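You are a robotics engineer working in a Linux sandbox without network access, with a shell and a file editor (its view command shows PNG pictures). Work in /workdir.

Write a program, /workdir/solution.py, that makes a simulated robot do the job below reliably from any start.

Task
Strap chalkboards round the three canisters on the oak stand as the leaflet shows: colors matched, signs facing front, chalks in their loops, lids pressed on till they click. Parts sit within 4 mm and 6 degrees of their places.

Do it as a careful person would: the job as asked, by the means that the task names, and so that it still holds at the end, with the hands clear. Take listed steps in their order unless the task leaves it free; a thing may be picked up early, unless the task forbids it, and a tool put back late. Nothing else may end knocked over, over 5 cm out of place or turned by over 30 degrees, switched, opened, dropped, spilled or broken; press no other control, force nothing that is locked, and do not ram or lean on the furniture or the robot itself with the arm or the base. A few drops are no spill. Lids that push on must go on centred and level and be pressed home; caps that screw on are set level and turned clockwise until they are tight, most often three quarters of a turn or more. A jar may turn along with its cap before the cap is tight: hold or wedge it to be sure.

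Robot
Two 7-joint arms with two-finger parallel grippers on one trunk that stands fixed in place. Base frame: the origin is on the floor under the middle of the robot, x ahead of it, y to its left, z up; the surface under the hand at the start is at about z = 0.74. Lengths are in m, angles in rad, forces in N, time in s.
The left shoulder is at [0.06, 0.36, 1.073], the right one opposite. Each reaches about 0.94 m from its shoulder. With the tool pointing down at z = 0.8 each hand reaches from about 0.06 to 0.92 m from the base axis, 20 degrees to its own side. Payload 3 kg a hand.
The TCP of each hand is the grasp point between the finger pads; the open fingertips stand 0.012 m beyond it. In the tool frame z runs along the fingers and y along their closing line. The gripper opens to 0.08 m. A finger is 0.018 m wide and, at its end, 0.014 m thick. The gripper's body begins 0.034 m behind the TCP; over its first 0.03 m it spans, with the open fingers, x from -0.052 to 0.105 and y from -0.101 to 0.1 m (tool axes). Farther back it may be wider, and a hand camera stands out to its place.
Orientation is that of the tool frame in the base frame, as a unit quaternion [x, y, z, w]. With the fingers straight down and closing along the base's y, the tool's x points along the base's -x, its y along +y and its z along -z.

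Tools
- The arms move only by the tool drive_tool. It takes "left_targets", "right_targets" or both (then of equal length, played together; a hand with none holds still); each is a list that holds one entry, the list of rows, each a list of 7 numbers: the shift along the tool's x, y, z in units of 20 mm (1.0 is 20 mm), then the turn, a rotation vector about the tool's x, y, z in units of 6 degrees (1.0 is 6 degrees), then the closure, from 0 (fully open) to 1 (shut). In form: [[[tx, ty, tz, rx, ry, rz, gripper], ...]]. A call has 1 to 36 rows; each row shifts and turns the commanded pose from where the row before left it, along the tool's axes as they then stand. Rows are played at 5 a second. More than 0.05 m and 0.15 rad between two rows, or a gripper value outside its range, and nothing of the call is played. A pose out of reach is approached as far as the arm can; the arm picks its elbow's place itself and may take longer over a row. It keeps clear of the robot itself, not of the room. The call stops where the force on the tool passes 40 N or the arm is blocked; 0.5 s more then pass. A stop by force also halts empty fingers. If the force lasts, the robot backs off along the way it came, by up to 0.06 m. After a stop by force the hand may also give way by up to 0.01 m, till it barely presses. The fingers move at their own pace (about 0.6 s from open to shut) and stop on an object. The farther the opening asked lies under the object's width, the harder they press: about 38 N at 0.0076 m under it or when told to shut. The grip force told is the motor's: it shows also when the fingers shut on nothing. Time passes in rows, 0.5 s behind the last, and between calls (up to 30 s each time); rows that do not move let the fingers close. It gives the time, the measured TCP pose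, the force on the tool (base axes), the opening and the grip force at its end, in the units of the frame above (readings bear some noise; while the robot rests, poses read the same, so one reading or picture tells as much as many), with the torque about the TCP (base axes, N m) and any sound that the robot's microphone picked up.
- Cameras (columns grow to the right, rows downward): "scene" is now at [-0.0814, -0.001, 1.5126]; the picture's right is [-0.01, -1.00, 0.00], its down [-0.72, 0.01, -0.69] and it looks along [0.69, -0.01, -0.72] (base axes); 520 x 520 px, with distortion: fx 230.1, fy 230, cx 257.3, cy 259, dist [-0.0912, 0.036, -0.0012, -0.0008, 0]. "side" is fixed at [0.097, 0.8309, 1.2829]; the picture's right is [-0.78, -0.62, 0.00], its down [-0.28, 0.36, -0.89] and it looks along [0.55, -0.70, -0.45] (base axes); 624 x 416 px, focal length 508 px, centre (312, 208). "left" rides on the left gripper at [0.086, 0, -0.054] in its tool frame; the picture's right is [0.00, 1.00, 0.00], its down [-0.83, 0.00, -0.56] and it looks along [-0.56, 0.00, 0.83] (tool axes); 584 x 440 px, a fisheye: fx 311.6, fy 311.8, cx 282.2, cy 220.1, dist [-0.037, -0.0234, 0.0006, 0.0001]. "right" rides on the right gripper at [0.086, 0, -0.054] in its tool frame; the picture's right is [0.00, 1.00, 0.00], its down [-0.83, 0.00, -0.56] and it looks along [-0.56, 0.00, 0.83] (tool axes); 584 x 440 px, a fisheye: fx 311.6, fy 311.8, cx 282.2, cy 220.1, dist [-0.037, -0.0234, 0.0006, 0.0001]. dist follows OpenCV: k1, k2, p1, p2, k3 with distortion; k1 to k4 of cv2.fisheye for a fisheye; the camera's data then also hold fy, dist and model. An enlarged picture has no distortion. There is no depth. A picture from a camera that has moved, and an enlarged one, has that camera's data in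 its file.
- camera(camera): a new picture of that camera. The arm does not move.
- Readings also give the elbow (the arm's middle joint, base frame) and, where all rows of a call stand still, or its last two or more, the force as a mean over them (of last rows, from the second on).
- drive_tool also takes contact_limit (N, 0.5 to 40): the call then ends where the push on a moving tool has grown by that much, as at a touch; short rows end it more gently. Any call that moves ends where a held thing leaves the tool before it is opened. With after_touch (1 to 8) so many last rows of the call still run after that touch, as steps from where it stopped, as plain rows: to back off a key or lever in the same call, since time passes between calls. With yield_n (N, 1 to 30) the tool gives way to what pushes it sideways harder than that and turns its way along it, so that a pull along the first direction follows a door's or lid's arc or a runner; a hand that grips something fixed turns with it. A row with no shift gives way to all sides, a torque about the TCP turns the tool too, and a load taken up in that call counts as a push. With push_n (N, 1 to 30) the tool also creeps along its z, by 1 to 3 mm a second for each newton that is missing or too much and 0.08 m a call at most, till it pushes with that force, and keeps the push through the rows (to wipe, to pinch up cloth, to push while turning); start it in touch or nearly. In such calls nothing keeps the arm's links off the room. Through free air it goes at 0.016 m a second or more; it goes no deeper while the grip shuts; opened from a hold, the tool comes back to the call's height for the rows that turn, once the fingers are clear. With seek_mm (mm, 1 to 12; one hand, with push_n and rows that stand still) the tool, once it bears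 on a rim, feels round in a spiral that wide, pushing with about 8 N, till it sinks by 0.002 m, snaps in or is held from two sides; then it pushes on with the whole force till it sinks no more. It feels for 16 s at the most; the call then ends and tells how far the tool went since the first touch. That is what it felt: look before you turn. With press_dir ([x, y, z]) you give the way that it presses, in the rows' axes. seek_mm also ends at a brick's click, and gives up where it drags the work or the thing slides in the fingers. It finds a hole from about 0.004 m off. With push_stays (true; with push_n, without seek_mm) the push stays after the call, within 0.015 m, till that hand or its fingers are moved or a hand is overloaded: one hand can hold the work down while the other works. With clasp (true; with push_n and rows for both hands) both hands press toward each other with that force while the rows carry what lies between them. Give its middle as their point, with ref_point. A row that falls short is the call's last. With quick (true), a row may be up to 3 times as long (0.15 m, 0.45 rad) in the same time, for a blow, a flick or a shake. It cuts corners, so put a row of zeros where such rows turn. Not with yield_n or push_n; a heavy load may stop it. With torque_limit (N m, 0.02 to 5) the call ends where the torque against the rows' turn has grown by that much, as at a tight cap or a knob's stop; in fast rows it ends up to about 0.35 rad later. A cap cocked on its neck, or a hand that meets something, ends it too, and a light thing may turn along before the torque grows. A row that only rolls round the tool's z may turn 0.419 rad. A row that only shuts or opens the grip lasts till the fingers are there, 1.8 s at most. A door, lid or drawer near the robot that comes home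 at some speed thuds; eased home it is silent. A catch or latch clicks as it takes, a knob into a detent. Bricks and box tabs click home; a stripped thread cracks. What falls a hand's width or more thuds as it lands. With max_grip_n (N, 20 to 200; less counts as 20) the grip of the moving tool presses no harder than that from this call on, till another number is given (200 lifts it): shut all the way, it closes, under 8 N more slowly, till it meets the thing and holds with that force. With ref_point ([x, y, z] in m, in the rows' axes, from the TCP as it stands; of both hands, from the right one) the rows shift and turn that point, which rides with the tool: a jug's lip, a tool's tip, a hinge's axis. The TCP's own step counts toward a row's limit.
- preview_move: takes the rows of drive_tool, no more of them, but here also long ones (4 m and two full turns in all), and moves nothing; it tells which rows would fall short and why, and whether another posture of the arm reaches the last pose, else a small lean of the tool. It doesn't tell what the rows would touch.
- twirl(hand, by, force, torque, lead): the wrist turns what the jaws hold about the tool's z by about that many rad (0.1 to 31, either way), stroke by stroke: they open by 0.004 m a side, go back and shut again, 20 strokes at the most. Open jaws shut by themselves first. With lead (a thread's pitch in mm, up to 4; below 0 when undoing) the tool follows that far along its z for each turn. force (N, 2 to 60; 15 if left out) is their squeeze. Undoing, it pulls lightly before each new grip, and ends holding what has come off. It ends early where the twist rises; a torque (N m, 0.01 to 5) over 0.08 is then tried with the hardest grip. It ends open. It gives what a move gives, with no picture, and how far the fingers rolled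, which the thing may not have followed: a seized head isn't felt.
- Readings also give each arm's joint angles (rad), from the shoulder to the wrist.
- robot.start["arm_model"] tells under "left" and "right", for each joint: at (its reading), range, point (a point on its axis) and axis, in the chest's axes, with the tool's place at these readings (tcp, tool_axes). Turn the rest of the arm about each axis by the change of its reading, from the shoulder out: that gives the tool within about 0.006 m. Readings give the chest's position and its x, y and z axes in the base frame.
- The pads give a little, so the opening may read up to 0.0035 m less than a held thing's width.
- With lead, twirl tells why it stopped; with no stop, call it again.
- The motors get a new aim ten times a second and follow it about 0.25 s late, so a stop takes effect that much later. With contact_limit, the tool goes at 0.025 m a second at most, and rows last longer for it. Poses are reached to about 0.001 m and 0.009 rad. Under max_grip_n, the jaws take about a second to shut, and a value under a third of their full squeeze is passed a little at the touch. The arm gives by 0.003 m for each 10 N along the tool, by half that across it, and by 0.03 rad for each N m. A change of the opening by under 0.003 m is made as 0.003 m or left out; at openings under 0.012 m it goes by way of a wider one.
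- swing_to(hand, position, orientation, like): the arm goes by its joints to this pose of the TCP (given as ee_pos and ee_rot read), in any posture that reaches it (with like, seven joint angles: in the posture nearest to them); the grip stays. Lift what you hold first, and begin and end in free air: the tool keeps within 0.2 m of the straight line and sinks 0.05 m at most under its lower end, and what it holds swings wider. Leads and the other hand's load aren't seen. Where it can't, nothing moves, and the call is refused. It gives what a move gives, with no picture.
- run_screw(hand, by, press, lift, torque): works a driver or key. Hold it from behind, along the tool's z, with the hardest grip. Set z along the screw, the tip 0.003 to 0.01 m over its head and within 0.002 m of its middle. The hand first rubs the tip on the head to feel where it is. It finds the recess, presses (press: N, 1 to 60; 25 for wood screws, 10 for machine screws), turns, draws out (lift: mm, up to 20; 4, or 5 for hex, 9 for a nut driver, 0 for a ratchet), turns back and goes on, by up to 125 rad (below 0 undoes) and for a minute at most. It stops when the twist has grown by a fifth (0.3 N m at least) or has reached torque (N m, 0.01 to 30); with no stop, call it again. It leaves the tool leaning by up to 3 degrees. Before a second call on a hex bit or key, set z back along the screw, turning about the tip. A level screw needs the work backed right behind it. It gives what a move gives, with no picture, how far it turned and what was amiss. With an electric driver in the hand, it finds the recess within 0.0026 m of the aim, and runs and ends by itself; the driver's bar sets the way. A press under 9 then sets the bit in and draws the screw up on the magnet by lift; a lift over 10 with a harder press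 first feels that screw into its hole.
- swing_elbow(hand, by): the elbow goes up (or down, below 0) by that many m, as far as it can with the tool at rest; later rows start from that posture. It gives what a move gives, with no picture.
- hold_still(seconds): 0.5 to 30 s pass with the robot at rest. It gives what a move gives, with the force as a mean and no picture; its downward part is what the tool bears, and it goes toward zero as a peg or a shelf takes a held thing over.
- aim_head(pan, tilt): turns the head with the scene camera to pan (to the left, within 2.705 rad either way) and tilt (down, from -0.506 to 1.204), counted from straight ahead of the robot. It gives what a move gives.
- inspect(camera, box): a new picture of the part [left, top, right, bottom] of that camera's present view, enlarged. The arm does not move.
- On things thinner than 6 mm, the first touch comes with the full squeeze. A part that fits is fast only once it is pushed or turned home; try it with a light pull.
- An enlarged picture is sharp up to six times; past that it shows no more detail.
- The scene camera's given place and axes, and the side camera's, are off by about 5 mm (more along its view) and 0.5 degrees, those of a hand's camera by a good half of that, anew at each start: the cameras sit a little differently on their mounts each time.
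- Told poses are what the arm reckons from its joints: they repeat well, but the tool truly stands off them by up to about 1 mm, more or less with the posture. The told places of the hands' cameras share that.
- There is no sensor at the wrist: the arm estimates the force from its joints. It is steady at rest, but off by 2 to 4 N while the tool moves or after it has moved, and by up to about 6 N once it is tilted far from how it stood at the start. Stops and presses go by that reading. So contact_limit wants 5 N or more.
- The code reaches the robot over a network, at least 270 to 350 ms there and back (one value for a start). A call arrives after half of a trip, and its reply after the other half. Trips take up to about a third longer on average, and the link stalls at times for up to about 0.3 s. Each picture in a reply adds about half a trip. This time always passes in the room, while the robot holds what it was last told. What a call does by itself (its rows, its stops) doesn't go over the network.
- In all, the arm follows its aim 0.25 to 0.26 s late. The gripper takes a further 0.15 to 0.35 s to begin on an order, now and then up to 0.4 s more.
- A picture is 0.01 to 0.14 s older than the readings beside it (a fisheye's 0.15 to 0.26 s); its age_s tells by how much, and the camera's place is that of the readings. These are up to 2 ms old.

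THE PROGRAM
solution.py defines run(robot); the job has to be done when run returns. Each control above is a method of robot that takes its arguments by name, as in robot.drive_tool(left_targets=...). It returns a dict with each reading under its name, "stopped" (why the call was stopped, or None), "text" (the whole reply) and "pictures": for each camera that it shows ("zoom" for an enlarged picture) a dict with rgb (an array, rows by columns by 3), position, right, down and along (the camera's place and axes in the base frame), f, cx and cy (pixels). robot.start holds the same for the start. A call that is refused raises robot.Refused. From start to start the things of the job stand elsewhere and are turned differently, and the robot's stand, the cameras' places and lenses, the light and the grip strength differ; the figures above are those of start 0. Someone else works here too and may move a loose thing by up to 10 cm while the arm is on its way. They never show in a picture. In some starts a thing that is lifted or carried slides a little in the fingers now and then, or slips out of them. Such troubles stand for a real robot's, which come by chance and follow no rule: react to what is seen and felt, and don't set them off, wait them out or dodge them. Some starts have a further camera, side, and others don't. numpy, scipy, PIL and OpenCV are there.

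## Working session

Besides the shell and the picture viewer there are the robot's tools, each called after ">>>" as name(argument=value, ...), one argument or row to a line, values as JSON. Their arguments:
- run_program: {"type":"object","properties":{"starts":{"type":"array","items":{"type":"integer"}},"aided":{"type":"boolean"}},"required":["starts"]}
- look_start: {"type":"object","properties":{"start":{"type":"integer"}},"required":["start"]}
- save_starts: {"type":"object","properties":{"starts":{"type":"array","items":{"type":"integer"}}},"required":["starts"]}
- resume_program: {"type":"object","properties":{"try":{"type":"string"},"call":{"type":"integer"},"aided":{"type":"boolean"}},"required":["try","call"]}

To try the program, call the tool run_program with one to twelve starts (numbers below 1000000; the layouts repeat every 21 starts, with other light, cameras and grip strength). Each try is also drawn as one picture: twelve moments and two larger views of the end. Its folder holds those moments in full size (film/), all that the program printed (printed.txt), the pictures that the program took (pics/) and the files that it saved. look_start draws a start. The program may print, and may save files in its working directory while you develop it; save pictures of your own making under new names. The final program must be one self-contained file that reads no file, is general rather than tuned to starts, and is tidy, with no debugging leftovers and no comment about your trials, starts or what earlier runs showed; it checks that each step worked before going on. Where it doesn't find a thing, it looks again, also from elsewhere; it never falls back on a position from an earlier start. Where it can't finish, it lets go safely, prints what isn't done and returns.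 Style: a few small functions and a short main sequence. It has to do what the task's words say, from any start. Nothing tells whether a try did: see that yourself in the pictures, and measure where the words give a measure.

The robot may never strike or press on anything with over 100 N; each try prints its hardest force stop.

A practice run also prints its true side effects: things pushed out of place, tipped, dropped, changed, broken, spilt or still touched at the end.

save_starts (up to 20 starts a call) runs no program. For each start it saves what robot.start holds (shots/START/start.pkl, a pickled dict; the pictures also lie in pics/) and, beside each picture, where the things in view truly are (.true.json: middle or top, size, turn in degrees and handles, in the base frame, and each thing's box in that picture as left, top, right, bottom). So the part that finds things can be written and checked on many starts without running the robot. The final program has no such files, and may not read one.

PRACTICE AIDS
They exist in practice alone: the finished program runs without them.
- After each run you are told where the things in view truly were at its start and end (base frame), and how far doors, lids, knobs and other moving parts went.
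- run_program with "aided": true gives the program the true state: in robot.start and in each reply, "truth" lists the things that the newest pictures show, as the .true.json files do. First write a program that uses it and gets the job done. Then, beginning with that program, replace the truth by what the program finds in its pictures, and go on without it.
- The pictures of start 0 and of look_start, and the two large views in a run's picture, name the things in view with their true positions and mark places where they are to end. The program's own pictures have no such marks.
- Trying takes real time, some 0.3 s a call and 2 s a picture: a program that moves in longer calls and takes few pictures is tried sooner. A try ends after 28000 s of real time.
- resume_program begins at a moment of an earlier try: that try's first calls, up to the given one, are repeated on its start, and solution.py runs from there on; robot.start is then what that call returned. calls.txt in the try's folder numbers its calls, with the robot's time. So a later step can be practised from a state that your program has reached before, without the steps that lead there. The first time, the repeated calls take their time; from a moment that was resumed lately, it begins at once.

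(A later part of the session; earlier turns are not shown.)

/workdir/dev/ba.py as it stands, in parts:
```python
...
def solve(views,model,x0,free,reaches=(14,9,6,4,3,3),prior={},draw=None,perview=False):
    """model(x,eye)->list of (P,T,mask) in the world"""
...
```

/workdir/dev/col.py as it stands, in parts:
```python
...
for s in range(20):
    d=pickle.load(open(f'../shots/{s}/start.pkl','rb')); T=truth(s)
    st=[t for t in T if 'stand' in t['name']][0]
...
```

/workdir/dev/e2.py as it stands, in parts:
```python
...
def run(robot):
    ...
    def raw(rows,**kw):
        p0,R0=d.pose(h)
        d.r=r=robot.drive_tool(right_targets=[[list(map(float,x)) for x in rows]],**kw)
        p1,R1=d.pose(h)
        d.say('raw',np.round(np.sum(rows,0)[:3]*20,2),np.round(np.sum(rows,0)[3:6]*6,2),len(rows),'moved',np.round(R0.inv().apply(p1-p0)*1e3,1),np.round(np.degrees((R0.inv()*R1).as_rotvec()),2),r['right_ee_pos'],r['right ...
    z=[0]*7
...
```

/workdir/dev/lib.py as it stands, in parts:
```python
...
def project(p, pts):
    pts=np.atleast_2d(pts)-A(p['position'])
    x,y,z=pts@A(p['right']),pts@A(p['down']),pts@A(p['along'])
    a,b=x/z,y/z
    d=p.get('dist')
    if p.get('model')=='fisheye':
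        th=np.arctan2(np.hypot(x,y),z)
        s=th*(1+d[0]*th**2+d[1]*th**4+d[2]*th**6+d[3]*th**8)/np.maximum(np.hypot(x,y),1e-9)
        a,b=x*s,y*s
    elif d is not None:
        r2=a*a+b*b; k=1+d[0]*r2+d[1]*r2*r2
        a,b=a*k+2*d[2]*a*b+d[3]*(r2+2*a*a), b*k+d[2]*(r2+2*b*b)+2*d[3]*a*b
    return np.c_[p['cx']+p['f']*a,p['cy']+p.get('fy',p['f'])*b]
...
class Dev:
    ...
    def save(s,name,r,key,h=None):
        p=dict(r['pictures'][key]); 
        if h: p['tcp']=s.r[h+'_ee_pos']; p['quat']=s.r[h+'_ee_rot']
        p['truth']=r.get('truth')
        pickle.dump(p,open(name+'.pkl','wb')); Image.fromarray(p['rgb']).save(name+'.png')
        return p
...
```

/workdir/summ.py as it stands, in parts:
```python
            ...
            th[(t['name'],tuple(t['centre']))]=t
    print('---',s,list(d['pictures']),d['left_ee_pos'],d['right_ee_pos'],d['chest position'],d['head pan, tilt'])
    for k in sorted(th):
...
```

View /tmp/a.png

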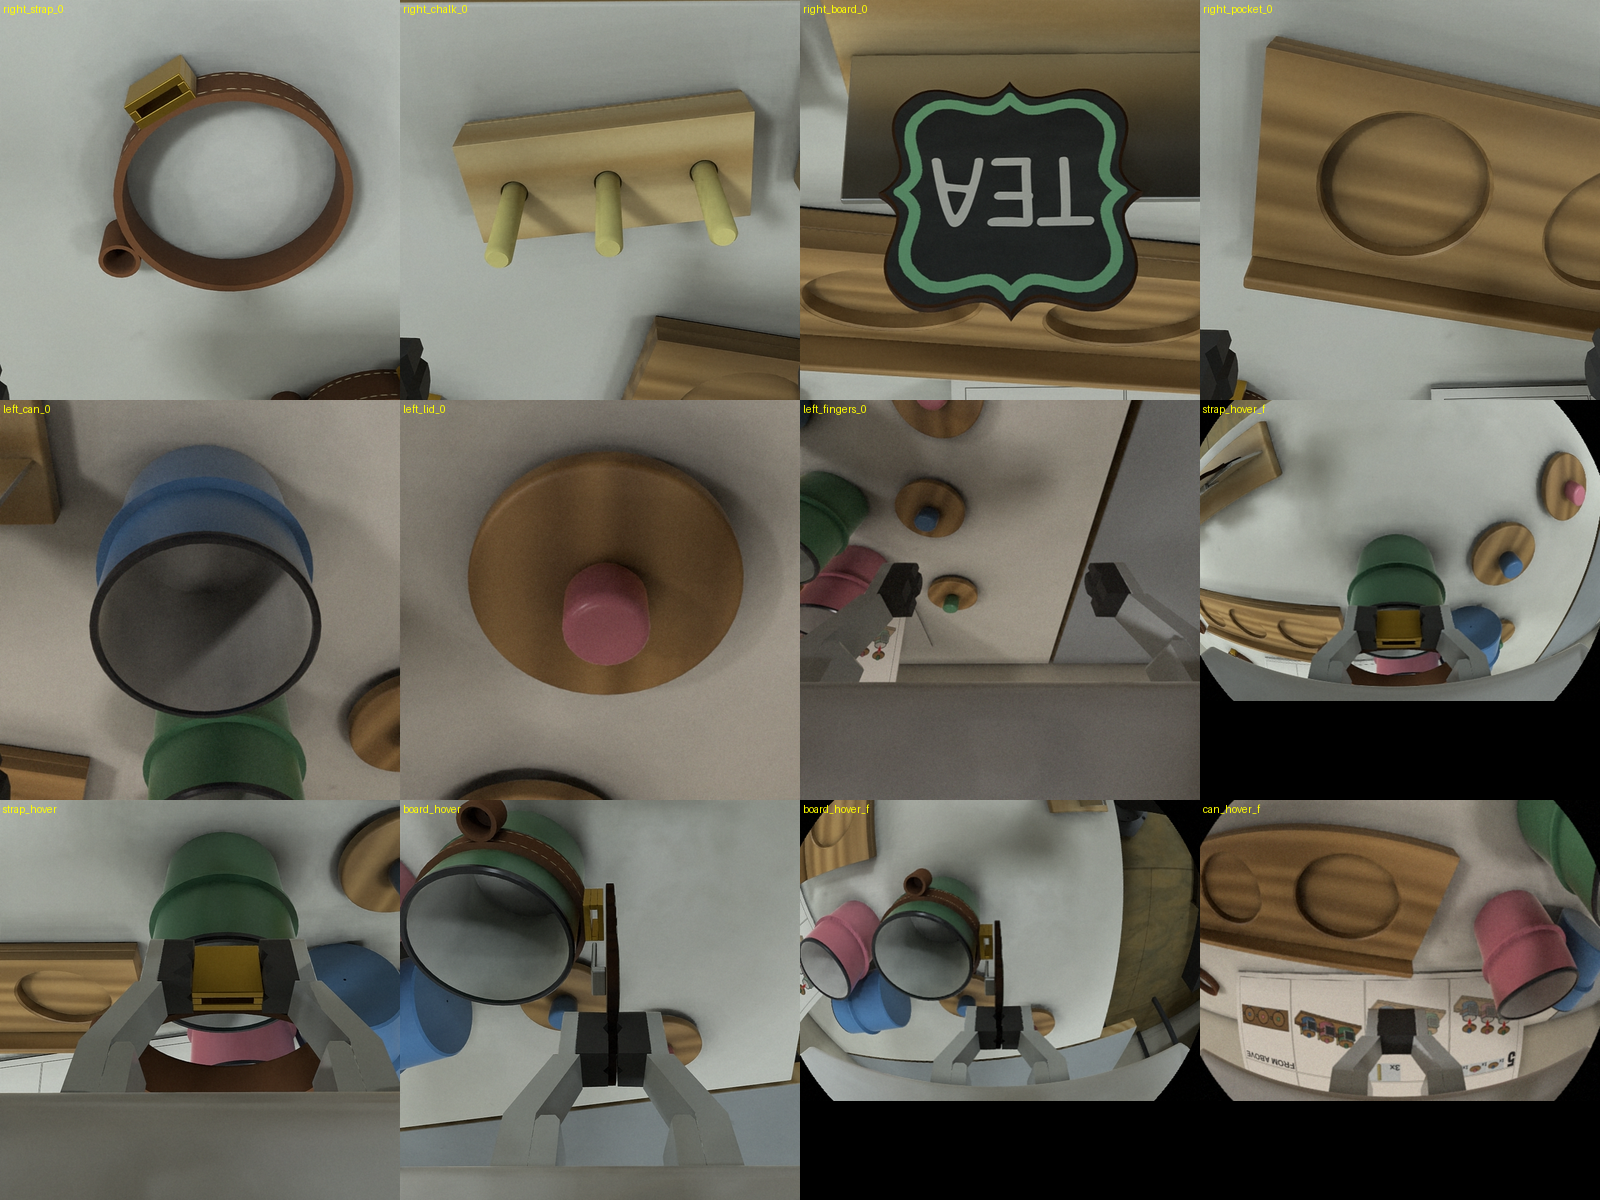

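```bash
cd /workdir; cat > dev/leaf.py <<'E'
import sys; sys.path.insert(0,'dev')
from lib import *; from layouts import truth; import cv2
W=[]
for s in range(20):
    d=pickle.load(open(f'shots/{s}/start.pkl','rb')); p=d['pictures']['scene']
    X,Y=np.meshgrid(np.arange(1.25,0.35,-0.004),np.arange(0.75,-0.85,-0.004),indexing='ij')
    uv=project(p,np.c_[X.ravel(),Y.ravel(),np.full(X.size,.74)]).reshape(*X.shape,2).astype(np.float32)
    im=cv2.remap(p['rgb'][...,::-1],uv[...,0],uv[...,1],cv2.INTER_CUBIC).copy()
    for x in np.arange(.4,1.21,.1):
        for y in np.arange(-.8,.71,.1): cv2.circle(im,(int(round((.75-y)/.004)),int(round((1.25-x)/.004))),1 if abs(x-1)>.01 else 2,(0,0,255),-1)
    cv2.putText(im,str(s),(3,18),0,.6,(0,255,255),2); W.append(im)
    print(s,d['chest position'],d['head pan, tilt'],np.round(p['position'],3),d['left_ee_pos'],d['right_ee_pos'])
cv2.imwrite('/tmp/a.png',np.vstack([np.hstack(W[i:i+4]) for i in range(0,20,4)]))
print(d.keys()); print(d['arm_model']['left'])
E
python3 dev/leaf.py
```

```text
0 [-0.0001, -0.0, 1.0728] [-0.012, 0.808] [-8.100e-02 -1.000e-03  1.513e+00] [0.5273, 0.3089, 1.0305] [0.4817, -0.201, 0.9815]
1 [-0.0, -0.0, 1.073] [-0.024, 0.929] [-0.088 -0.002  1.503] [0.6132, 0.3119, 0.9976] [0.5846, -0.1932, 1.0019]
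2 [0.0, 0.0, 1.073] [-0.052, 0.775] [-0.08  -0.004  1.515] [0.6076, 0.0398, 1.084] [0.4797, -0.3677, 1.0574]
3 [-0.0001, 0.0001, 1.0729] [0.005, 0.651] [-0.074  0.     1.526] [0.4978, 0.2533, 0.9913] [0.5535, -0.1864, 0.989]
4 [0.0001, 0.0001, 1.0729] [-0.075, 0.791] [-0.081 -0.006  1.514] [0.6519, 0.1687, 1.0097] [0.5248, -0.2582, 1.052]
5 [-0.0001, -0.0001, 1.073] [-0.168, 0.925] [-0.089 -0.013  1.503] [0.5967, 0.2405, 1.0123] [0.4715, -0.2595, 0.9953]
6 [0.0, 0.0001, 1.0729] [-0.063, 0.731] [-0.078 -0.005  1.519] [0.5991, 0.1818, 1.0446] [0.4996, -0.3236, 1.0053]
7 [0.0, 0.0001, 1.0729] [-0.016, 0.948] [-8.900e-02 -1.000e-03  1.502e+00] [0.5062, 0.307, 1.0413] [0.6216, -0.1631, 1.0222]
8 [-0.0001, -0.0001, 1.073] [-0.129, 0.962] [-0.09  -0.01   1.501] [0.479, 0.0775, 0.9851] [0.5138, -0.38, 1.0277]
9 [0.0001, -0.0002, 1.073] [-0.162, 0.836] [-0.084 -0.013  1.51 ] [0.482, 0.0559, 1.0147] [0.4108, -0.3274, 1.0618]
10 [0.0, -0.0002, 1.073] [-0.049, 0.831] [-0.082 -0.004  1.511] [0.562, 0.1839, 1.0781] [0.4733, -0.2262, 1.0088]
11 [0.0, -0.0003, 1.0729] [-0.147, 0.747] [-0.079 -0.012  1.518] [0.6195, 0.1718, 1.01] [0.4284, -0.3085, 1.0727]
12 [-0.0, -0.0001, 1.0732] [-0.063, 0.723] [-0.078 -0.005  1.52 ] [0.5507, 0.1769, 1.0031] [0.5083, -0.2198, 1.0084]
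13 [-0.0001, -0.0001, 1.0731] [-0.127, 0.674] [-0.076 -0.011  1.524] [0.6236, 0.1693, 1.0732] [0.6059, -0.3487, 1.0873]
14 [-0.0, 0.0001, 1.073] [-0.052, 0.777] [-0.08  -0.004  1.515] [0.639, 0.2624, 1.0024] [0.4689, -0.2091, 1.0265]
15 [0.0, -0.0001, 1.073] [-0.028, 0.723] [-0.077 -0.002  1.52 ] [0.637, 0.2395, 1.0408] [0.5392, -0.2977, 1.0464]
16 [0.0001, -0.0002, 1.0732] [-0.009, 0.77] [-8.000e-02 -1.000e-03  1.516e+00] [0.5525, 0.1838, 1.0744] [0.5166, -0.2684, 1.0112]
17 [0.0, -0.0, 1.0729] [-0.094, 0.681] [-0.076 -0.008  1.524] [0.4818, 0.0578, 1.0443] [0.4153, -0.317, 1.0663]
18 [-0.0, 0.0001, 1.073] [-0.054, 1.021] [-0.094 -0.004  1.496] [0.5232, 0.3021, 0.9886] [0.5253, -0.145, 1.0138]
19 [0.0001, 0.0, 1.073] [-0.079, 0.881] [-0.086 -0.006  1.507] [0.6677, 0.1111, 1.0679] [0.5584, -0.322, 1.0421]
dict_keys(['stopped', 'text', 't', 'left_ee_pos', 'left_ee_rot', 'left_contact_force', 'left_torque', 'left_finger_gap', 'left_grip_force', 'left_joint angles', 'left_elbow', 'right_ee_pos', 'right_ee_rot', 'right_contact_force', 'right_torque', 'right_finger_gap', 'right_grip_force', 'right_joint angles', 'right_elbow', 'chest position', 'chest axes', 'head pan, tilt', 'pictures', 'arm_model'])
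{'at': [0.3365, 0.33702, 0.06109, 1.62246, -0.02129, 1.18351, 0.40247], 'range': [[-2.86234, 2.86234], [-1.72788, 1.72788], [-2.86234, 2.86234], [0.10472, 3.03687], [-2.86234, 2.86234], [-0.57596, 3.12414], [-3.64774, 2.07694]], 'point': [[0.06, 0.36, 0.0], [0.06, 0.36, 0.0], [0.1586, 0.3255, 0.2982], [0.2303, 0.2951, 0.271], [0.5868, 0.1453, 0.202], [0.5868, 0.1453, 0.202], [0.6677, 0.1108, 0.0949]], 'axis': [[0.0, 0.0, -1.0], [0.3302, 0.9439, 0.0], [-0.3122, 0.1092, -0.9437], [0.384, 0.9231, -0.0202], [-0.8516, 0.3626, 0.3784], [0.3916, 0.9202, -0.0005], [0.001, 0.0001, 1.0]], 'slides': [False, False, False, False, False, False, False], 'tcp': [0.6676, 0.1108, -0.0051], 'tool_axes': [[-1.0, -0.0002, 0.001], [-0.0002, 1.0, -0.0001], [-0.001, -0.0001, -1.0]]}
```

View /tmp/a.png

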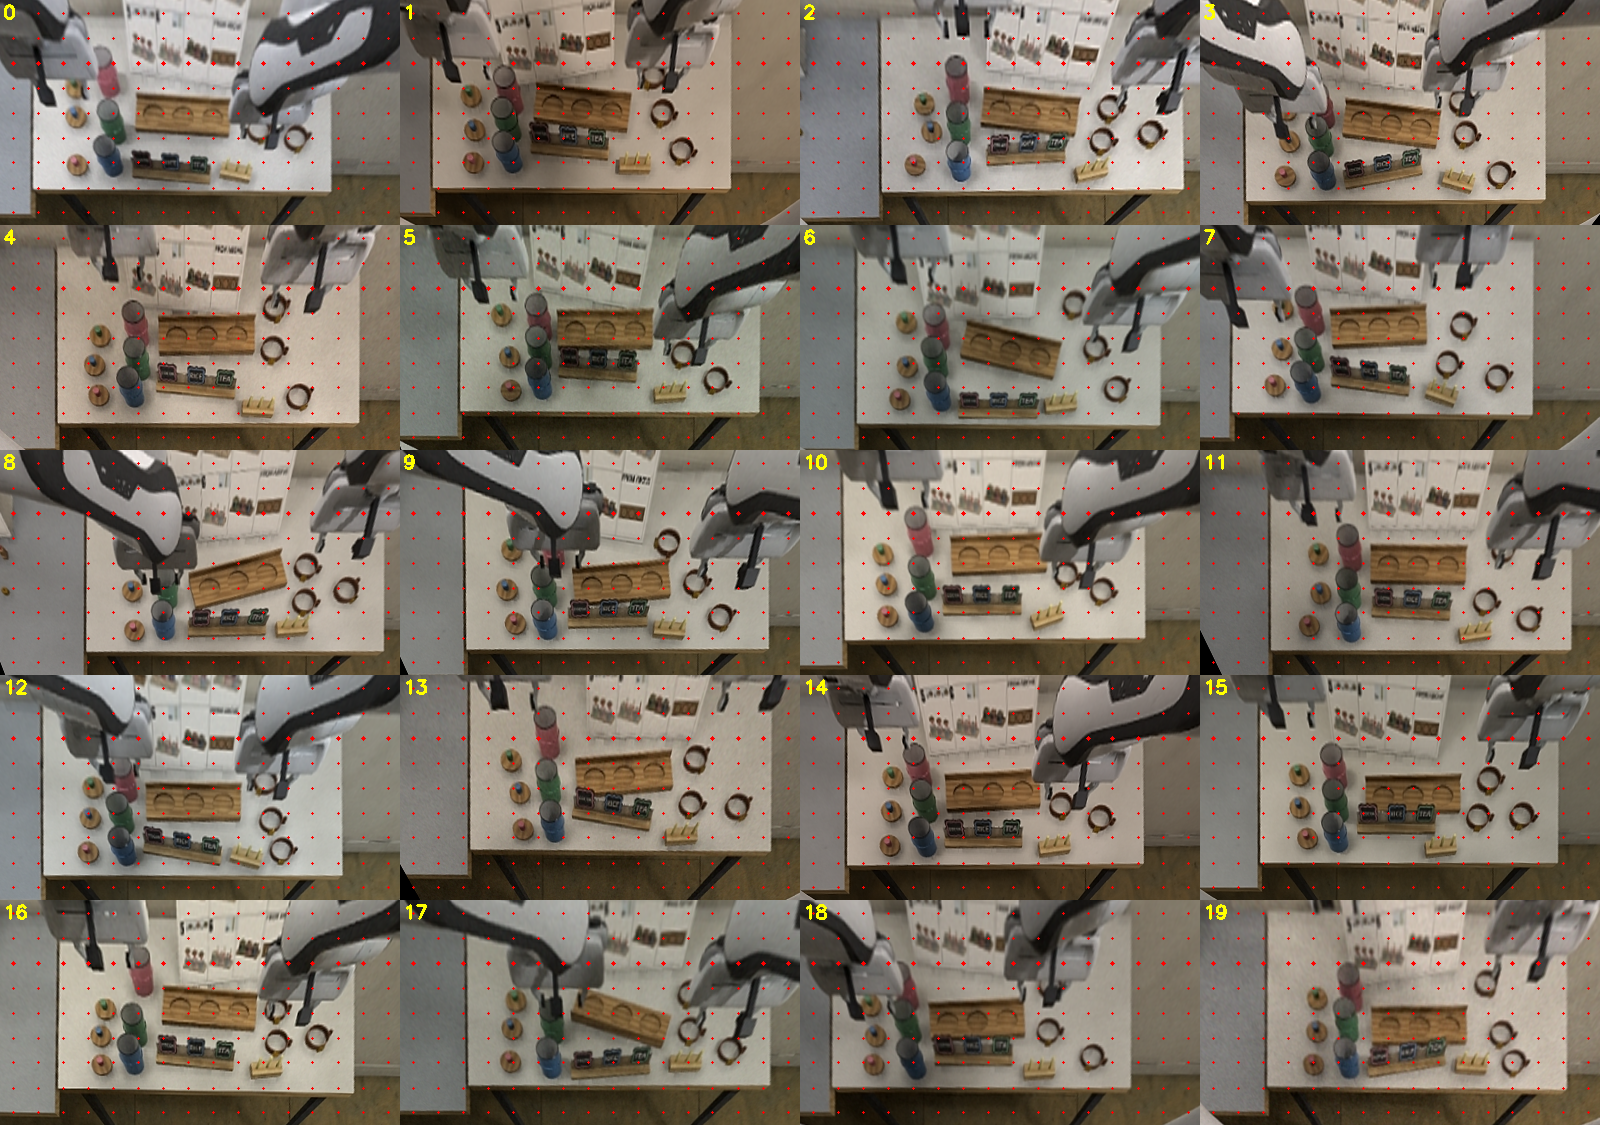

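```bash
cd /workdir; mkdir -p src
cat > src/1_model.py <<'E'
"""Puts the canister set together as its leaflet shows.

Lengths are in mm, angles in degrees, and poses are 4x4 matrices. Every part is
modelled by boxes and cylinders; the same models serve to find the parts in
pictures, to measure them in the hand and to keep the hands off them. A part's
own frame has z up, -y toward the front of the finished set and x to its right.
"""
from collections import namedtuple
from itertools import product

import cv2
import numpy as np
from scipy.spatial.transform import Rotation

GREEN, PINK, BLUE, WOOD, LEATHER, BRASS, YELLOW, BLACK, PALE, OTHER = range(10)
COLOUR_NAMES = {GREEN: "green", PINK: "pink", BLUE: "blue"}


# ---------------------------------------------------------------- poses

def shift(x=0.0, y=0.0, z=0.0):
    pose = np.eye(4)
    pose[:3, 3] = x, y, z
    return pose


def turn(x=0.0, y=0.0, z=0.0):
    pose = np.eye(4)
    pose[:3, :3] = Rotation.from_rotvec([x, y, z], degrees=True).as_matrix()
    return pose


def from_step(step):
    return shift(*step[:3]) @ turn(*step[3:])


def to_step(pose):
    """A pose as six numbers: its shift and its rotation vector."""
    return np.r_[pose[:3, 3], Rotation.from_matrix(pose[:3, :3]).as_rotvec(degrees=True)]


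def carry(pose, points):
    return points @ pose[:3, :3].T + pose[:3, 3]


def unit(vectors):
    return vectors / (np.linalg.norm(vectors, axis=-1, keepdims=True) + 1e-12)


def bearing(vector):
    return np.degrees(np.arctan2(vector[1], vector[0]))


def distance(a, b):
    return np.linalg.norm(a[:3, 3] - b[:3, 3])


inverse = np.linalg.inv


# ---------------------------------------------------------------- solids

Solid = namedtuple("Solid", "low high colour axis hole")


def box(x, y, z, colour=OTHER, hole=False):
    low, high = np.sort([x, y, z]).T.astype(float)
    return Solid(low, high, colour, None, hole)


def cylinder(radius, z, colour=OTHER, x=0, y=0, hole=False):
    return box((x - radius, x + radius), (y - radius, y + radius), z, colour, hole)._replace(axis=2)


def crossing(solid, origin, rays):
    """How far along each ray it enters and leaves a solid, and the axes of those faces."""
    a, b = (solid.low - origin) / rays, (solid.high - origin) / rays
    near, far = np.minimum(a, b), np.maximum(a, b)
    if solid.axis is not None:
        across = [0, 3 - solid.axis]
        start, way = (origin - (solid.low + solid.high) / 2)[..., across], rays[:, across]
        radius, square = (solid.high[0] - solid.low[0]) / 2, (way * way).sum(1)
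        middle = -(start * way).sum(1) / square
        half = middle ** 2 - ((start * start).sum(-1) - radius ** 2) / square
        half = np.where(half > 0, np.sqrt(np.abs(half)), -1e6)
        near[:, across], far[:, across] = (middle - half)[:, None], (middle + half)[:, None]
    return near.max(1), far.min(1), near.argmax(1), far.argmin(1)


def cast(solids, origin, rays):
    """The depth, colour and face axis of what each ray meets first."""
    rays = np.where(np.abs(rays) < 1e-7, 1e-7, rays)
    holes = [(s.colour, *crossing(s, origin, rays)) for s in solids if s.hole]
    depth, colours, faces = np.full(len(rays), np.inf), np.full(len(rays), OTHER), np.zeros(len(rays), int)
    for solid in (s for s in solids if not s.hole):
        enter, leave, face, _ = crossing(solid, origin, rays)
        colour = solid.colour
        for lining, start, end, _, wall in holes:
            within = (start - 1e-6 <= enter) & (enter < end)
            enter, face = np.where(within, end, enter), np.where(within, wall, face)
            colour = np.where(within, lining, colour)
        hit = (enter < leave - 1e-6) & (leave > 0) & (enter < depth)
        depth, colours, faces = np.where(hit, enter, depth), np.where(hit, colour, colours), np.where(hit, face, faces)
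    return depth, colours, faces


def contours(solid, eye, spacing):
    """Points and tangents along a solid's edges and along its silhouette."""
    middle, half = (solid.low + solid.high) / 2, (solid.high - solid.low) / 2
    axes, lines = np.eye(3), []
    if solid.axis is None:
        for a, b, c, i, j in [(a, (a + 1) % 3, (a + 2) % 3, i, j) for a, i, j in product(range(3), (-1, 1), (-1, 1))]:
            lines.append((middle + i * half[b] * axes[b] + j * half[c] * axes[c], a))
    else:
        axis, radius = axes[solid.axis], half[0]
        toward = (eye - middle) * (1 - axis)
        u, v = unit(toward), unit(np.cross(axis, toward))
        angles = np.linspace(0, 2 * np.pi, int(6.3 * radius / spacing) + 6, endpoint=False)[:, None]
        ring, tangents = np.cos(angles) * u + np.sin(angles) * v, np.cos(angles) * v - np.sin(angles) * u
        for end in (-1, 1):
            yield middle + end * half * axis + radius * ring, tangents
        cosine = radius / max(np.linalg.norm(toward), radius)
        lines = [(middle + radius * (cosine * u + side * np.sqrt(1 - cosine ** 2) * v), solid.axis) for side in (-1, 1)]
    for centre, a in lines:
        count = int(2 * half[a] / spacing + 0.6)
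        along = np.linspace(-half[a], half[a], 2 * count + 1)[1::2, None]
        yield centre + along * axes[a], np.tile(axes[a], (count, 1))


def visible_edges(solids, eye, pixel, spacing):
    """The edge points seen from the eye, the directions across them and the colours on their two sides."""
    points, tangents = map(np.concatenate, zip(*(c for s in solids for c in contours(s, eye, spacing))))
    sight = points - eye
    across = unit(np.cross(sight, tangents))
    offsets = np.array([-0.01, 0.01, -1.5 * pixel, 1.5 * pixel])[:, None, None]
    depth, colour, face = (a.reshape(4, -1) for a in cast(solids, eye, unit(sight + offsets * across).reshape(-1, 3)))
    behind = depth[:2] - np.linalg.norm(sight, axis=1)
    seam = (colour[0] == colour[1]) & (face[0] == face[1]) & (behind.max(0) < 1.2)
    keep = (np.abs(behind.min(0)) < 1.2) & ~seam & (colour[:2] == colour[2:]).all(0)
    return points[keep], across[keep], colour[:2, keep].T


# ---------------------------------------------------------------- the parts

POCKETS = {GREEN: -116, PINK: 0, BLUE: 116}
BOARD_SCALES = {GREEN: 1.0, BLUE: 1.04, PINK: 1.08}


def stand_solids(_):
    return [box((-186, 186), (-60, 60), (0.5, 18), WOOD), box((-186, 186), (52, 60), (18, 35.7), WOOD),
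            *(cylinder(41.7, (10, 18), WOOD, x, -4, hole=True) for x in POCKETS.values())]


def canister_solids(colour):
    return [cylinder(39.9, (0.6, 86.6), colour), cylinder(44.1, (50.6, 51.4), colour),
            cylinder(39.95, (86.6, 89.3), BLACK),
            cylinder(37.1, (87.8, 89.3), BLACK, hole=True), cylinder(37.1, (3, 87.8), PALE, hole=True)]


def strap_solids(_):
    return [cylinder(44.25, (1, 18), LEATHER), cylinder(8.4, (0.5, 18), LEATHER, 52.6),
            box((-11.15, 11.15), (-53.1, -43), (0, 18), BRASS),
            cylinder(41, (0, 18), LEATHER, hole=True), cylinder(6.45, (2, 18), LEATHER, 52.6, hole=True),
            box((-8.3, 8.3), (-50.1, -46.4), (0, 18), BRASS, hole=True)]


def board_solids(colour):
    """The plate and the painted border are squares with round shoulders; the clip is on the back."""
    solids = [box((-7, 7), (2, 8), (-0.5, 2.5), PALE), box((-7, 7), (6.5, 8), (-17, -0.5), PALE)]
    layers = [(28.8, 19.7, 11.6, (-2, 2), BLACK), (26.1, 16, 12.25, (-2.02, -2), colour),
              (23.1, 16, 9.2, (-2.04, -2.02), BLACK)]
    for *sizes, y, paint in layers:
        side, corner, radius = np.multiply(sizes, BOARD_SCALES[colour])
        solids.append(box((-side, side), y, (-side, side), paint))
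        for x, z in product((-corner, corner), repeat=2):
            solids.append(box((x - radius, x + radius), y, (z - radius, z + radius), paint)._replace(axis=1))
    return solids


def lid_solids(colour):
    return [cylinder(36.8, (0, 7), WOOD), cylinder(40.4, (7, 14.55), WOOD), cylinder(11.9, (14.55, 35.2), colour)]


def chalk_solids(_):
    return [cylinder(5, (0, 61.8), YELLOW)]


def hand_solids(gap):
    solids = [box((-32, 32), (-100, 100), (-110, -34))]
    for side in (-1, 1):
        inner = side * gap / 2
        solids += [box((-9, 9), (inner, inner + side * 13), (-8, 10)),
                   box((-10, 10), (inner + side * 2, inner + side * 24), (-34, -8))]
    return solids


# core: the middle of a part's telling colour; size: that patch's radius; height: of the frame over the table,
# where the part waits; grain: the step of a search; turns: the ways it may face, as seen from the camera.
Kind = namedtuple("Kind", "name solids colour core size height grain turns")
STAND = Kind("stand", stand_solids, WOOD, 18, 50, 0, 12, range(0, 360, 5))
CANISTER = Kind("canister", canister_solids, None, 30, 35, 0, 4, [0])
STRAP = Kind("strap", strap_solids, LEATHER, 9, 55, 0, 4, range(0, 360, 10))
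BOARD = Kind("chalkboard", board_solids, None, 0, 32, 60, 3, range(-135, -44, 10))
LID = Kind("lid", lid_solids, None, 27, 10, 0, 4, [0])
CHALK = Kind("chalk", chalk_solids, YELLOW, 45, 8, 5, 2, [0])


class Part:
    def __init__(self, kind, colour, host=None, seat=None):
        self.kind, self.host, self.seat = kind, host, seat
        self.solids = kind.solids(colour)
        self.colour = colour if kind.colour is None else kind.colour
        self.name = f"{kind.name} ({COLOUR_NAMES[colour]})" if host else kind.name
        self.pose = None
E
cat > src/2_vision.py <<'E'


# ---------------------------------------------------------------- pictures

# Hue, saturation and brightness of each colour, with the table top taken as white.
COLOUR_RANGES = {GREEN: (100, 175, 0.2, 2, 0.08, 9), PINK: (-40, 4, 0.22, 2, 0.15, 9), BLUE: (190, 245, 0.25, 2, 0.08, 9),
                 WOOD: (27, 43, 0.28, 0.72, 0.2, 9), LEATHER: (6, 28, 0.3, 2, 0.05, 0.9), BRASS: (33, 56, 0.58, 2, 0.1, 9),
                 YELLOW: (45, 72, 0.2, 0.58, 0.4, 9), BLACK: (-99, 400, -1, 0.5, -1, 0.4), PALE: (-99, 400, -1, 0.2, 0.3, 9)}


def colour_maps(rgb):
    """For each colour, how well every pixel matches it, from 0 to 1."""
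    pixels = rgb[::6, ::6].reshape(-1, 3)
    greyness = pixels.min(1) / (pixels.max(1) + 20)
    pale = pixels[greyness >= np.quantile(greyness, 0.75)]
    channels = cv2.split(cv2.cvtColor(rgb / np.median(pale, 0), cv2.COLOR_RGB2HSV))
    channels[0][channels[0] > 290] -= 360
    maps = np.ones((OTHER + 1, *rgb.shape[:2]), np.float32)
    for colour, limits in COLOUR_RANGES.items():
        for channel, low, high, soft in zip(channels, limits[::2], limits[1::2], (6, 0.12, 0.12)):
            maps[colour] *= np.clip(np.minimum(channel - low, high - channel) / soft + 0.5, 0, 1)
    maps[OTHER] = 0
    return maps


def camera_pose(picture):
    pose = shift(*np.multiply(picture["position"], 1000))
    pose[:3, :3] = Rotation.from_matrix(np.c_[picture["right"], picture["down"], picture["along"]]).as_matrix()
    return pose


class View:
    """An enlarged picture, which has no distortion, and the camera that took it."""

    def __init__(self, picture, camera):
        self.told, self.camera = camera_pose(picture), camera
        self.focal, self.centre = picture["f"], np.array([picture["cx"], picture["cy"]])
        self.image = cv2.GaussianBlur(picture["rgb"].astype(np.float32), (0, 0), 1.0)
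        self.colours = colour_maps(self.image)

    @property
    def pose(self):
        return self.told @ self.camera.mount

    def project(self, points):
        seen = carry(inverse(self.pose), points)
        return self.centre + self.focal * seen[..., :2] / np.maximum(seen[..., 2:], 1)

    def shows(self, points):
        pixels = self.project(points)
        return ((pixels > 4) & (pixels < np.subtract(self.image.shape[1::-1], 5))).all(-1)

    def pixel_size(self, point):
        return max(carry(inverse(self.pose), point)[2], 30) / self.focal

    def read(self, maps, colours, pixels):
        """The values of the given colours' maps at these pixels, 0 outside the picture."""
        x, y = np.moveaxis(np.rint(pixels).astype(int), -1, 0)
        column, row = np.clip(x, 0, maps.shape[2] - 1), np.clip(y, 0, maps.shape[1] - 1)
        return maps[colours, row, column] * ((x == column) & (y == row))


Edges = namedtuple("Edges", "points across colours")


def predict_edges(part, view, scene):
    """The part's edges that the view should show, in the part's frame; scene lists (solids, pose) that may hide them."""
    eye, pixel = view.pose[:3, 3], view.pixel_size(part.pose[:3, 3])
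    points, across, colours = visible_edges(part.solids, carry(inverse(part.pose), eye), pixel, max(1.2, 3 * pixel))
    sides = carry(part.pose, np.concatenate([points - 3 * pixel * across, points + 3 * pixel * across]))
    clear = view.shows(sides)
    for solids, pose in scene:
        origin = carry(inverse(pose), eye)
        sight = carry(inverse(pose), sides) - origin
        clear &= cast(solids, origin, unit(sight))[0] > np.linalg.norm(sight, axis=1) - 2
    keep = clear.reshape(2, -1).all(0)
    return Edges(points[keep], across[keep], colours[keep])


def measure_edges(view, points, across, colours, reach):
    """Looks across each edge: how many pixels off the picture has it, how sharp it is and how well its colours fit."""
    pixels = view.project(points)
    normals = view.project(points + across * carry(inverse(view.pose), points)[:, 2:] / view.focal) - pixels
    steps = np.arange(-reach - 2, reach + 2.1, 0.5)
    path = (pixels[:, None] + steps[:, None] * normals[:, None]).astype(np.float32)
    profile = cv2.remap(view.image, path[..., 0], path[..., 1], cv2.INTER_CUBIC, borderMode=cv2.BORDER_REPLICATE)
    slope = np.linalg.norm(profile[:, 2:] - profile[:, :-2], axis=2)[:, 2:-2]
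    before, here, after = slope[:, :-2], slope[:, 1:-1], slope[:, 2:]
    first, second = (view.read(view.colours, colours[:, [side]], path) for side in (0, 1))
    first, second = (np.where(colours[:, [side]] == OTHER, 1 - other, own)
                     for side, own, other in ((0, first, second), (1, second, first)))
    match = np.sqrt((0.1 + first[:, :-8]) * (0.1 + second[:, 8:])) / 1.1
    merit = np.sqrt(here) * match * np.exp(-(steps[4:-4] / reach) ** 2) * ((here >= before) & (here >= after))
    best = np.arange(len(points)), merit.argmax(1)
    bend = np.minimum(before[best] - 2 * here[best] + after[best], -1e-6)
    offset = steps[4:-4][best[1]] + np.clip(0.25 * (before[best] - after[best]) / bend, -0.25, 0.25)
    return offset, np.clip((here[best] - 1.5) / 8, 0, 1) * (merit[best] > 0), match[best]


def leverage(frame, points, across):
    """How far edges move across themselves for each unit of a step made in this frame."""
    points, across = carry(inverse(frame), points), across @ frame[:3, :3]
    return np.c_[across, np.radians(np.cross(points, across))]


def fit(sightings, frame, slack, mount_slack=(0,) * 6, reach=8):
    """Moves the parts, as one body, until their edges lie on those in the pictures.

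    sightings lists (part, view, scene). slack holds the likely errors of the parts' pose in the given frame,
    mount_slack those of the camera on its mount. Gives the share of each sighting's edges that was confirmed.
    """
    stiffness, moved = 1 / np.maximum(np.r_[slack, mount_slack], 1e-4) ** 2, np.zeros(12)
    for index, span in enumerate((reach, reach, (reach + 3) // 2, 4, 3, 3)):
        if index % 3 == 0:
            predicted = [predict_edges(*sighting) for sighting in sightings]
        rows, errors, weights, shares = [np.zeros((0, 12))], [[]], [[]], []
        for (part, view, _), edges in zip(sightings, predicted):
            shares.append(0.0)
            if len(edges.points) < 8:
                continue
            points, across = carry(part.pose, edges.points), edges.across @ part.pose[:3, :3].T
            offset, sharpness, match = measure_edges(view, points, across, edges.colours, span)
            scale = view.focal / carry(inverse(view.pose), points)[:, 2:]
            rows.append(scale * np.c_[leverage(frame, points, across), -leverage(view.pose, points, across)])
            errors.append(offset)
            weights.append(sharpness * np.sqrt(match) / 6)
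            found, telling = (np.abs(offset) < 1.5) & (sharpness > 0.1), (edges.colours == part.colour).any(1)
            shares[-1] = np.sqrt(found.mean() * (found & (match > 0.5))[telling].sum() / max(telling.sum(), 1))
        rows, errors, weights = map(np.concatenate, (rows, errors, weights))
        step = np.zeros(12)
        for tolerance in np.maximum(span * np.array([0.5, 0.3, 0.2, 0.2]), 0.7):
            weighted = rows.T * weights / (1 + ((errors - rows @ step) / tolerance) ** 2)
            step = np.linalg.solve(weighted @ rows + np.diag(stiffness), weighted @ errors - stiffness * moved)
        moved += step
        for part in {sighting[0] for sighting in sightings}:
            part.pose = frame @ from_step(step[:6]) @ inverse(frame) @ part.pose
        camera = sightings[0][1].camera
        camera.mount = camera.mount @ from_step(step[6:])
    return shares


def search(part, view, level, low, high):
    """Scores every place and turn of the part within a rectangle by the colours along its edges; gives the best few."""
    kind, eye = part.kind, view.pose[:3, 3]
    spots = np.stack(np.meshgrid(*(np.arange(a, b, kind.grain) for a, b in zip(low, high)), level), -1).reshape(-1, 3)
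    spots = spots[view.shows(spots)]
    if not len(spots):
        return []
    pixel = view.pixel_size(spots.mean(0))
    patch = cv2.blur(view.colours[part.colour], (int(2 * kind.size / pixel) + 1,) * 2)[None]
    spots = spots[view.read(patch, 0, view.project(spots + [0, 0, kind.core])) > 0.06]
    if not len(spots):
        return []
    maps = np.array([cv2.blur(m, (int(kind.grain / pixel) | 1,) * 2) for m in view.colours])
    away = unit((spots - eye) * [1, 1, 0])
    axes = np.stack([away, np.cross([0, 0, 1], away), np.tile([0, 0, 1], (len(spots), 1))], 1)
    typical_eye = np.median(np.einsum("sij,sj->si", axes, eye - spots), 0)
    scores = []
    for angle in kind.turns:
        points, across, colours = visible_edges(part.solids, carry(turn(z=-angle), typical_eye), 0.1, kind.grain)
        use = colours[:, 0] != colours[:, 1]
        a, b = (view.project(spots[:, None] + carry(turn(z=angle), (points + side * kind.grain / 2 * across)[use]) @ axes)
                for side in (-1, 1))
        contrast = [view.read(maps, colours[use, 0], a) - view.read(maps, colours[use, 0], b),
                    view.read(maps, colours[use, 1], b) - view.read(maps, colours[use, 1], a)]
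        painted = set(colours[use].ravel()) - {OTHER}
        scores.append(np.mean([np.hstack(contrast)[:, colours[use].T.ravel() == c].mean(1) for c in painted], 0))
    angles, scores, best = np.take(kind.turns, np.argmax(scores, 0)), np.max(scores, 0), []
    while len(best) < 4 and scores.max() > 0.08:
        i = scores.argmax()
        best.append((scores[i], shift(*spots[i]) @ turn(z=bearing(away[i]) + angles[i])))
        scores[np.linalg.norm(spots - spots[i], axis=1) < 25] = 0
    return best
E
cat > dev/off.py <<'E'
import sys,pickle,json,glob,time
exec(open('/workdir/src/1_model.py').read()+open('/workdir/src/2_vision.py').read())
np.set_printoptions(precision=2,suppress=True,linewidth=160)
class Cam:
    def __init__(s,m=None): s.mount=np.eye(4) if m is None else from_step(np.r_[m[:3]*1e3,np.degrees(m[3:])])
def load(f,cam):
    p=pickle.load(open(f,'rb')); v=View(p,cam); v.rgb=p['rgb']; v.name=f.split('/')[-1][:-4]; v.p=p; return v
PAL=[(0,255,0),(255,0,255),(0,128,255),(255,200,0),(255,60,0),(255,255,0),(200,255,100),(0,255,255),(255,255,255),(255,0,0)]
def overlay(v,parts,scene=(),k=1,im=None):
    im=cv2.resize(v.rgb,None,fx=k,fy=k,interpolation=cv2.INTER_CUBIC) if im is None else im
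    for p in parts:
        if p.pose is None: continue
        e=predict_edges(p,v,scene)
        for u,c in zip((v.project(carry(p.pose,e.points))+.5)*k-.5,e.colours):
            cv2.circle(im,(int(u[0]*16),int(u[1]*16)),10,(255,0,0) if c[0]==c[1] else (0,255,0),-1,cv2.LINE_AA,4)
    return im
def classes(v):
    m=v.colours; return (np.array(PAL,np.uint8)[m.argmax(0)]*m.max(0)[...,None]).astype(np.uint8)
def sheet(ims,cols,size=None,f='/tmp/a.png'):
    size=size or ims[0].shape[0]
    ims=[cv2.resize(i,(size,size),interpolation=cv2.INTER_AREA) for i in ims]; ims+=[ims[0]*0]*(-len(ims)%cols)
    cv2.imwrite(f,np.vstack([np.hstack(ims[i:i+cols]) for i in range(0,len(ims),cols)])[...,::-1])
E
cat > /tmp/t1.py <<'E'
exec(open('/workdir/dev/off.py').read())
cam=Cam(); V=[load(f'/workdir/runs/007_start6/scene_{s}.pkl',cam) for s in 'lr']
out=[]
for kind,cols in((STAND,[GREEN]),(CANISTER,POCKETS),(STRAP,[GREEN]),(BOARD,POCKETS),(LID,POCKETS),(CHALK,[GREEN])):
    for c in cols:
        p=Part(kind,c,True); t=time.time()
        C=sorted([h for v in V for h in search(p,v,740+kind.height,(350,-850),(1100,700))],key=lambda h:-h[0]); t1=time.time()
        print(p.name,'search',round(t1-t,2))
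        for s,P in C[:5]:
            q=Part(kind,c,True); q.pose=P
            sh=fit([(q,v,()) for v in V],P,(10,10,.5,.3,.3,10),reach=6)
            print('  ',round(s,2),to_step(P)[[0,1,5]],to_step(q.pose)[[0,1,2,5]],np.array(sh))
            if max(sh)>.5: out.append(q)
        print('   fit',round(time.time()-t1,2))
sheet([overlay(v,out,k=2) for v in V]+[classes(v) for v in V],2,900)
E
python3 /tmp/t1.py
```

```text
stand (green) search 3.24
   0.55 [ 758.     14.   -103.75] [ 756.57   23.61  740.09 -103.55] [0.7  0.87]
   0.51 [ 734.   -94.  -106.3] [ 729.26  -89.51  740.26 -103.36] [0.9  0.96]
   0.49 [ 734.    -82.   -105.46] [ 729.26  -89.48  740.27 -103.37] [0.91 0.95]
   0.48 [ 710.   -178.   -102.42] [ 708.6  -177.77  740.05 -103.37] [0.75 0.59]
   0.48 [ 722.   -118.   -103.08] [ 722.38 -120.03  740.06 -103.4 ] [0.75 0.71]
   fit 0.18
canister (green) search 0.1
   0.26 [666.  198.   15.2] [666.12 196.2  740.05  15.2 ] [0.74 0.  ]
   0.12 [ 538.   -126.    -11.16] [ 536.22 -124.57  740.    -11.16] [0.11 0.18]
   0.11 [ 542.   -102.     -8.95] [ 540.52 -108.31  739.99   -8.98] [0.09 0.12]
   0.11 [ 518.   -202.    -18.33] [ 519.67 -199.67  740.    -18.32] [0.   0.14]
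   0.1 [ 502.   -130.    -12.21] [ 505.29 -132.2   740.01  -12.23] [0.09 0.19]
   fit 0.11
canister (pink) search 0.1
   0.26 [782.   190.    12.72] [781.31 189.   740.02  12.72] [0.71 0.  ]
   0.09 [578.    46.     4.38] [577.02  45.99 740.     4.39] [0.08 0.  ]
   0.09 [586.    78.     7.06] [583.57  73.64 740.     7.06] [0.12 0.  ]
   fit 0.06
canister (blue) search 0.09
   0.37 [546.   186.    16.94] [542.41 185.35 740.09  16.95] [0.92 0.  ]
   0.13 [562.   -18.    -1.22] [562.18 -18.17 740.    -1.22] [0.15 0.19]
   0.11 [558.   -38.    -3.03] [557.31 -38.94 739.99  -3.03] [0.21 0.22]
   0.1 [558.   -46.    -3.75] [556.14 -42.79 740.    -3.75] [0.23 0.25]
   0.08 [546.   -94.    -8.17] [546.54 -91.9  739.99  -8.16] [0.11 0.12]
   fit 0.11
strap (green) search 3.08
   0.61 [ 586.   -506.    -57.04] [ 585.96 -507.73  740.04  -57.97] [0.   0.67]
   0.47 [ 918.   -342.   -108.72] [ 918.73 -343.05  740.02 -106.29] [0.   0.88]
   0.46 [ 750.   -426.   -106.97] [ 747.46 -425.37  740.01 -110.86] [0.   0.77]
   0.25 [ 730.   -450.   -148.86] [ 736.34 -441.04  740.   -134.2 ] [0.  0.2]
   fit 0.07
chalkboard (green) search 1.53
   0.32 [ 503.   -148.    -88.88] [ 501.56 -146.8   800.03  -90.24] [0.9 0.9]
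   0.1 [ 509.   -100.   -124.25] [ 511.7   -99.36  800.   -120.26] [0.36 0.31]
   0.1 [ 494.   -196.    -93.51] [ 490.23 -195.93  800.    -98.63] [0.  0.4]
   0.1 [ 509.   -100.   -124.25] [ 511.7   -99.36  800.   -120.26] [0.36 0.31]
   0.08 [ 524.   -163.   -149.75] [ 522.12 -161.23  799.99 -149.71] [0.  0.5]
   fit 0.26
chalkboard (pink) search 1.49
   0.28 [503.    65.   -88.21] [501.22  65.81 800.02 -89.8 ] [0.85 0.  ]
   0.09 [524.    80.   -37.04] [521.95  78.69 799.99 -35.46] [0.47 0.  ]
   0.09 [518.    14.   -73.24] [516.67  12.61 799.99 -74.52] [0.32 0.  ]
   0.08 [ 518.    119.   -113.32] [ 519.53  119.4   800.01 -113.62] [0.43 0.  ]
   fit 0.21
chalkboard (blue) search 1.61
   0.3 [500.   -40.   -88.53] [501.29 -40.67 800.06 -89.89] [0.9  0.93]
   0.29 [500.   -40.   -88.53] [501.29 -40.67 800.06 -89.89] [0.9  0.93]
   0.1 [506.   -94.   -93.72] [506.84 -95.09 800.   -93.56] [0.37 0.37]
   0.09 [503.   -91.   -73.48] [506.89 -91.8  800.01 -75.14] [0.31 0.33]
   0.08 [ 524.    -52.   -139.53] [ 519.38  -50.2   799.99 -136.04] [0.49 0.49]
   fit 0.28
lid (green) search 0.04
   0.43 [850.   322.    19.36] [846.33 320.39 739.99  19.36] [0.64 0.  ]
   0.2 [ 522.   -134.    -12.18] [ 516.59 -133.92  740.    -12.2 ] [0.26 0.24]
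   0.2 [ 522.   -134.    -12.18] [ 516.59 -133.92  740.    -12.2 ] [0.26 0.24]
   0.2 [694.   170.    12.71] [686.78 168.83 739.98  12.69] [0.16 0.  ]
   0.19 [646.   166.    13.22] [643.1  164.03 739.99  13.23] [0.17 0.  ]
   fit 0.06
lid (pink) search 0.04
   0.64 [546.   346.    29.28] [544.24 345.69 740.01  29.28] [0.81 0.  ]
   0.25 [802.   226.    14.65] [797.19 226.85 739.99  14.64] [0.21 0.  ]
   0.21 [522.    90.     8.92] [522.55  87.7  740.     8.92] [0.28 0.  ]
   0.18 [814.   162.    10.55] [812.23 162.64 740.    10.55] [0.12 0.  ]
   0.13 [974.   -22.    -0.96] [972.72 -25.37 740.    -1.  ] [0.2  0.25]
   fit 0.05
lid (blue) search 0.04
   0.48 [674.   318.    23.18] [673.14 316.09 740.01  23.18] [0.86 0.  ]
   0.23 [522.   -22.    -1.69] [522.98 -23.76 740.    -1.69] [0.38 0.34]
   0.23 [522.   -62.    -5.49] [519.12 -61.67 740.    -5.49] [0.3  0.36]
   0.22 [522.   -62.    -5.49] [519.12 -61.67 740.    -5.49] [0.3  0.36]
   0.21 [522.   -22.    -1.69] [522.98 -23.76 740.    -1.69] [0.38 0.34]
   fit 0.06
chalk (green) search 0.09
   0.48 [ 526.   -326.    -28.01] [ 525.6  -325.17  745.    -28.01] [0.   0.68]
   0.47 [ 522.   -286.    -25.12] [ 520.81 -285.22  745.    -25.12] [0.   0.74]
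   0.41 [ 532.   -252.    -22.08] [ 530.24 -250.74  745.    -22.08] [0.   0.68]
   0.38 [ 548.   -338.    -28.03] [ 540.63 -333.27  744.98  -28.03] [0.   0.55]
   0.11 [816.  302.   18.9] [817.04 301.29 745.    18.9 ] [0.2 0. ]
   fit 0.03
```

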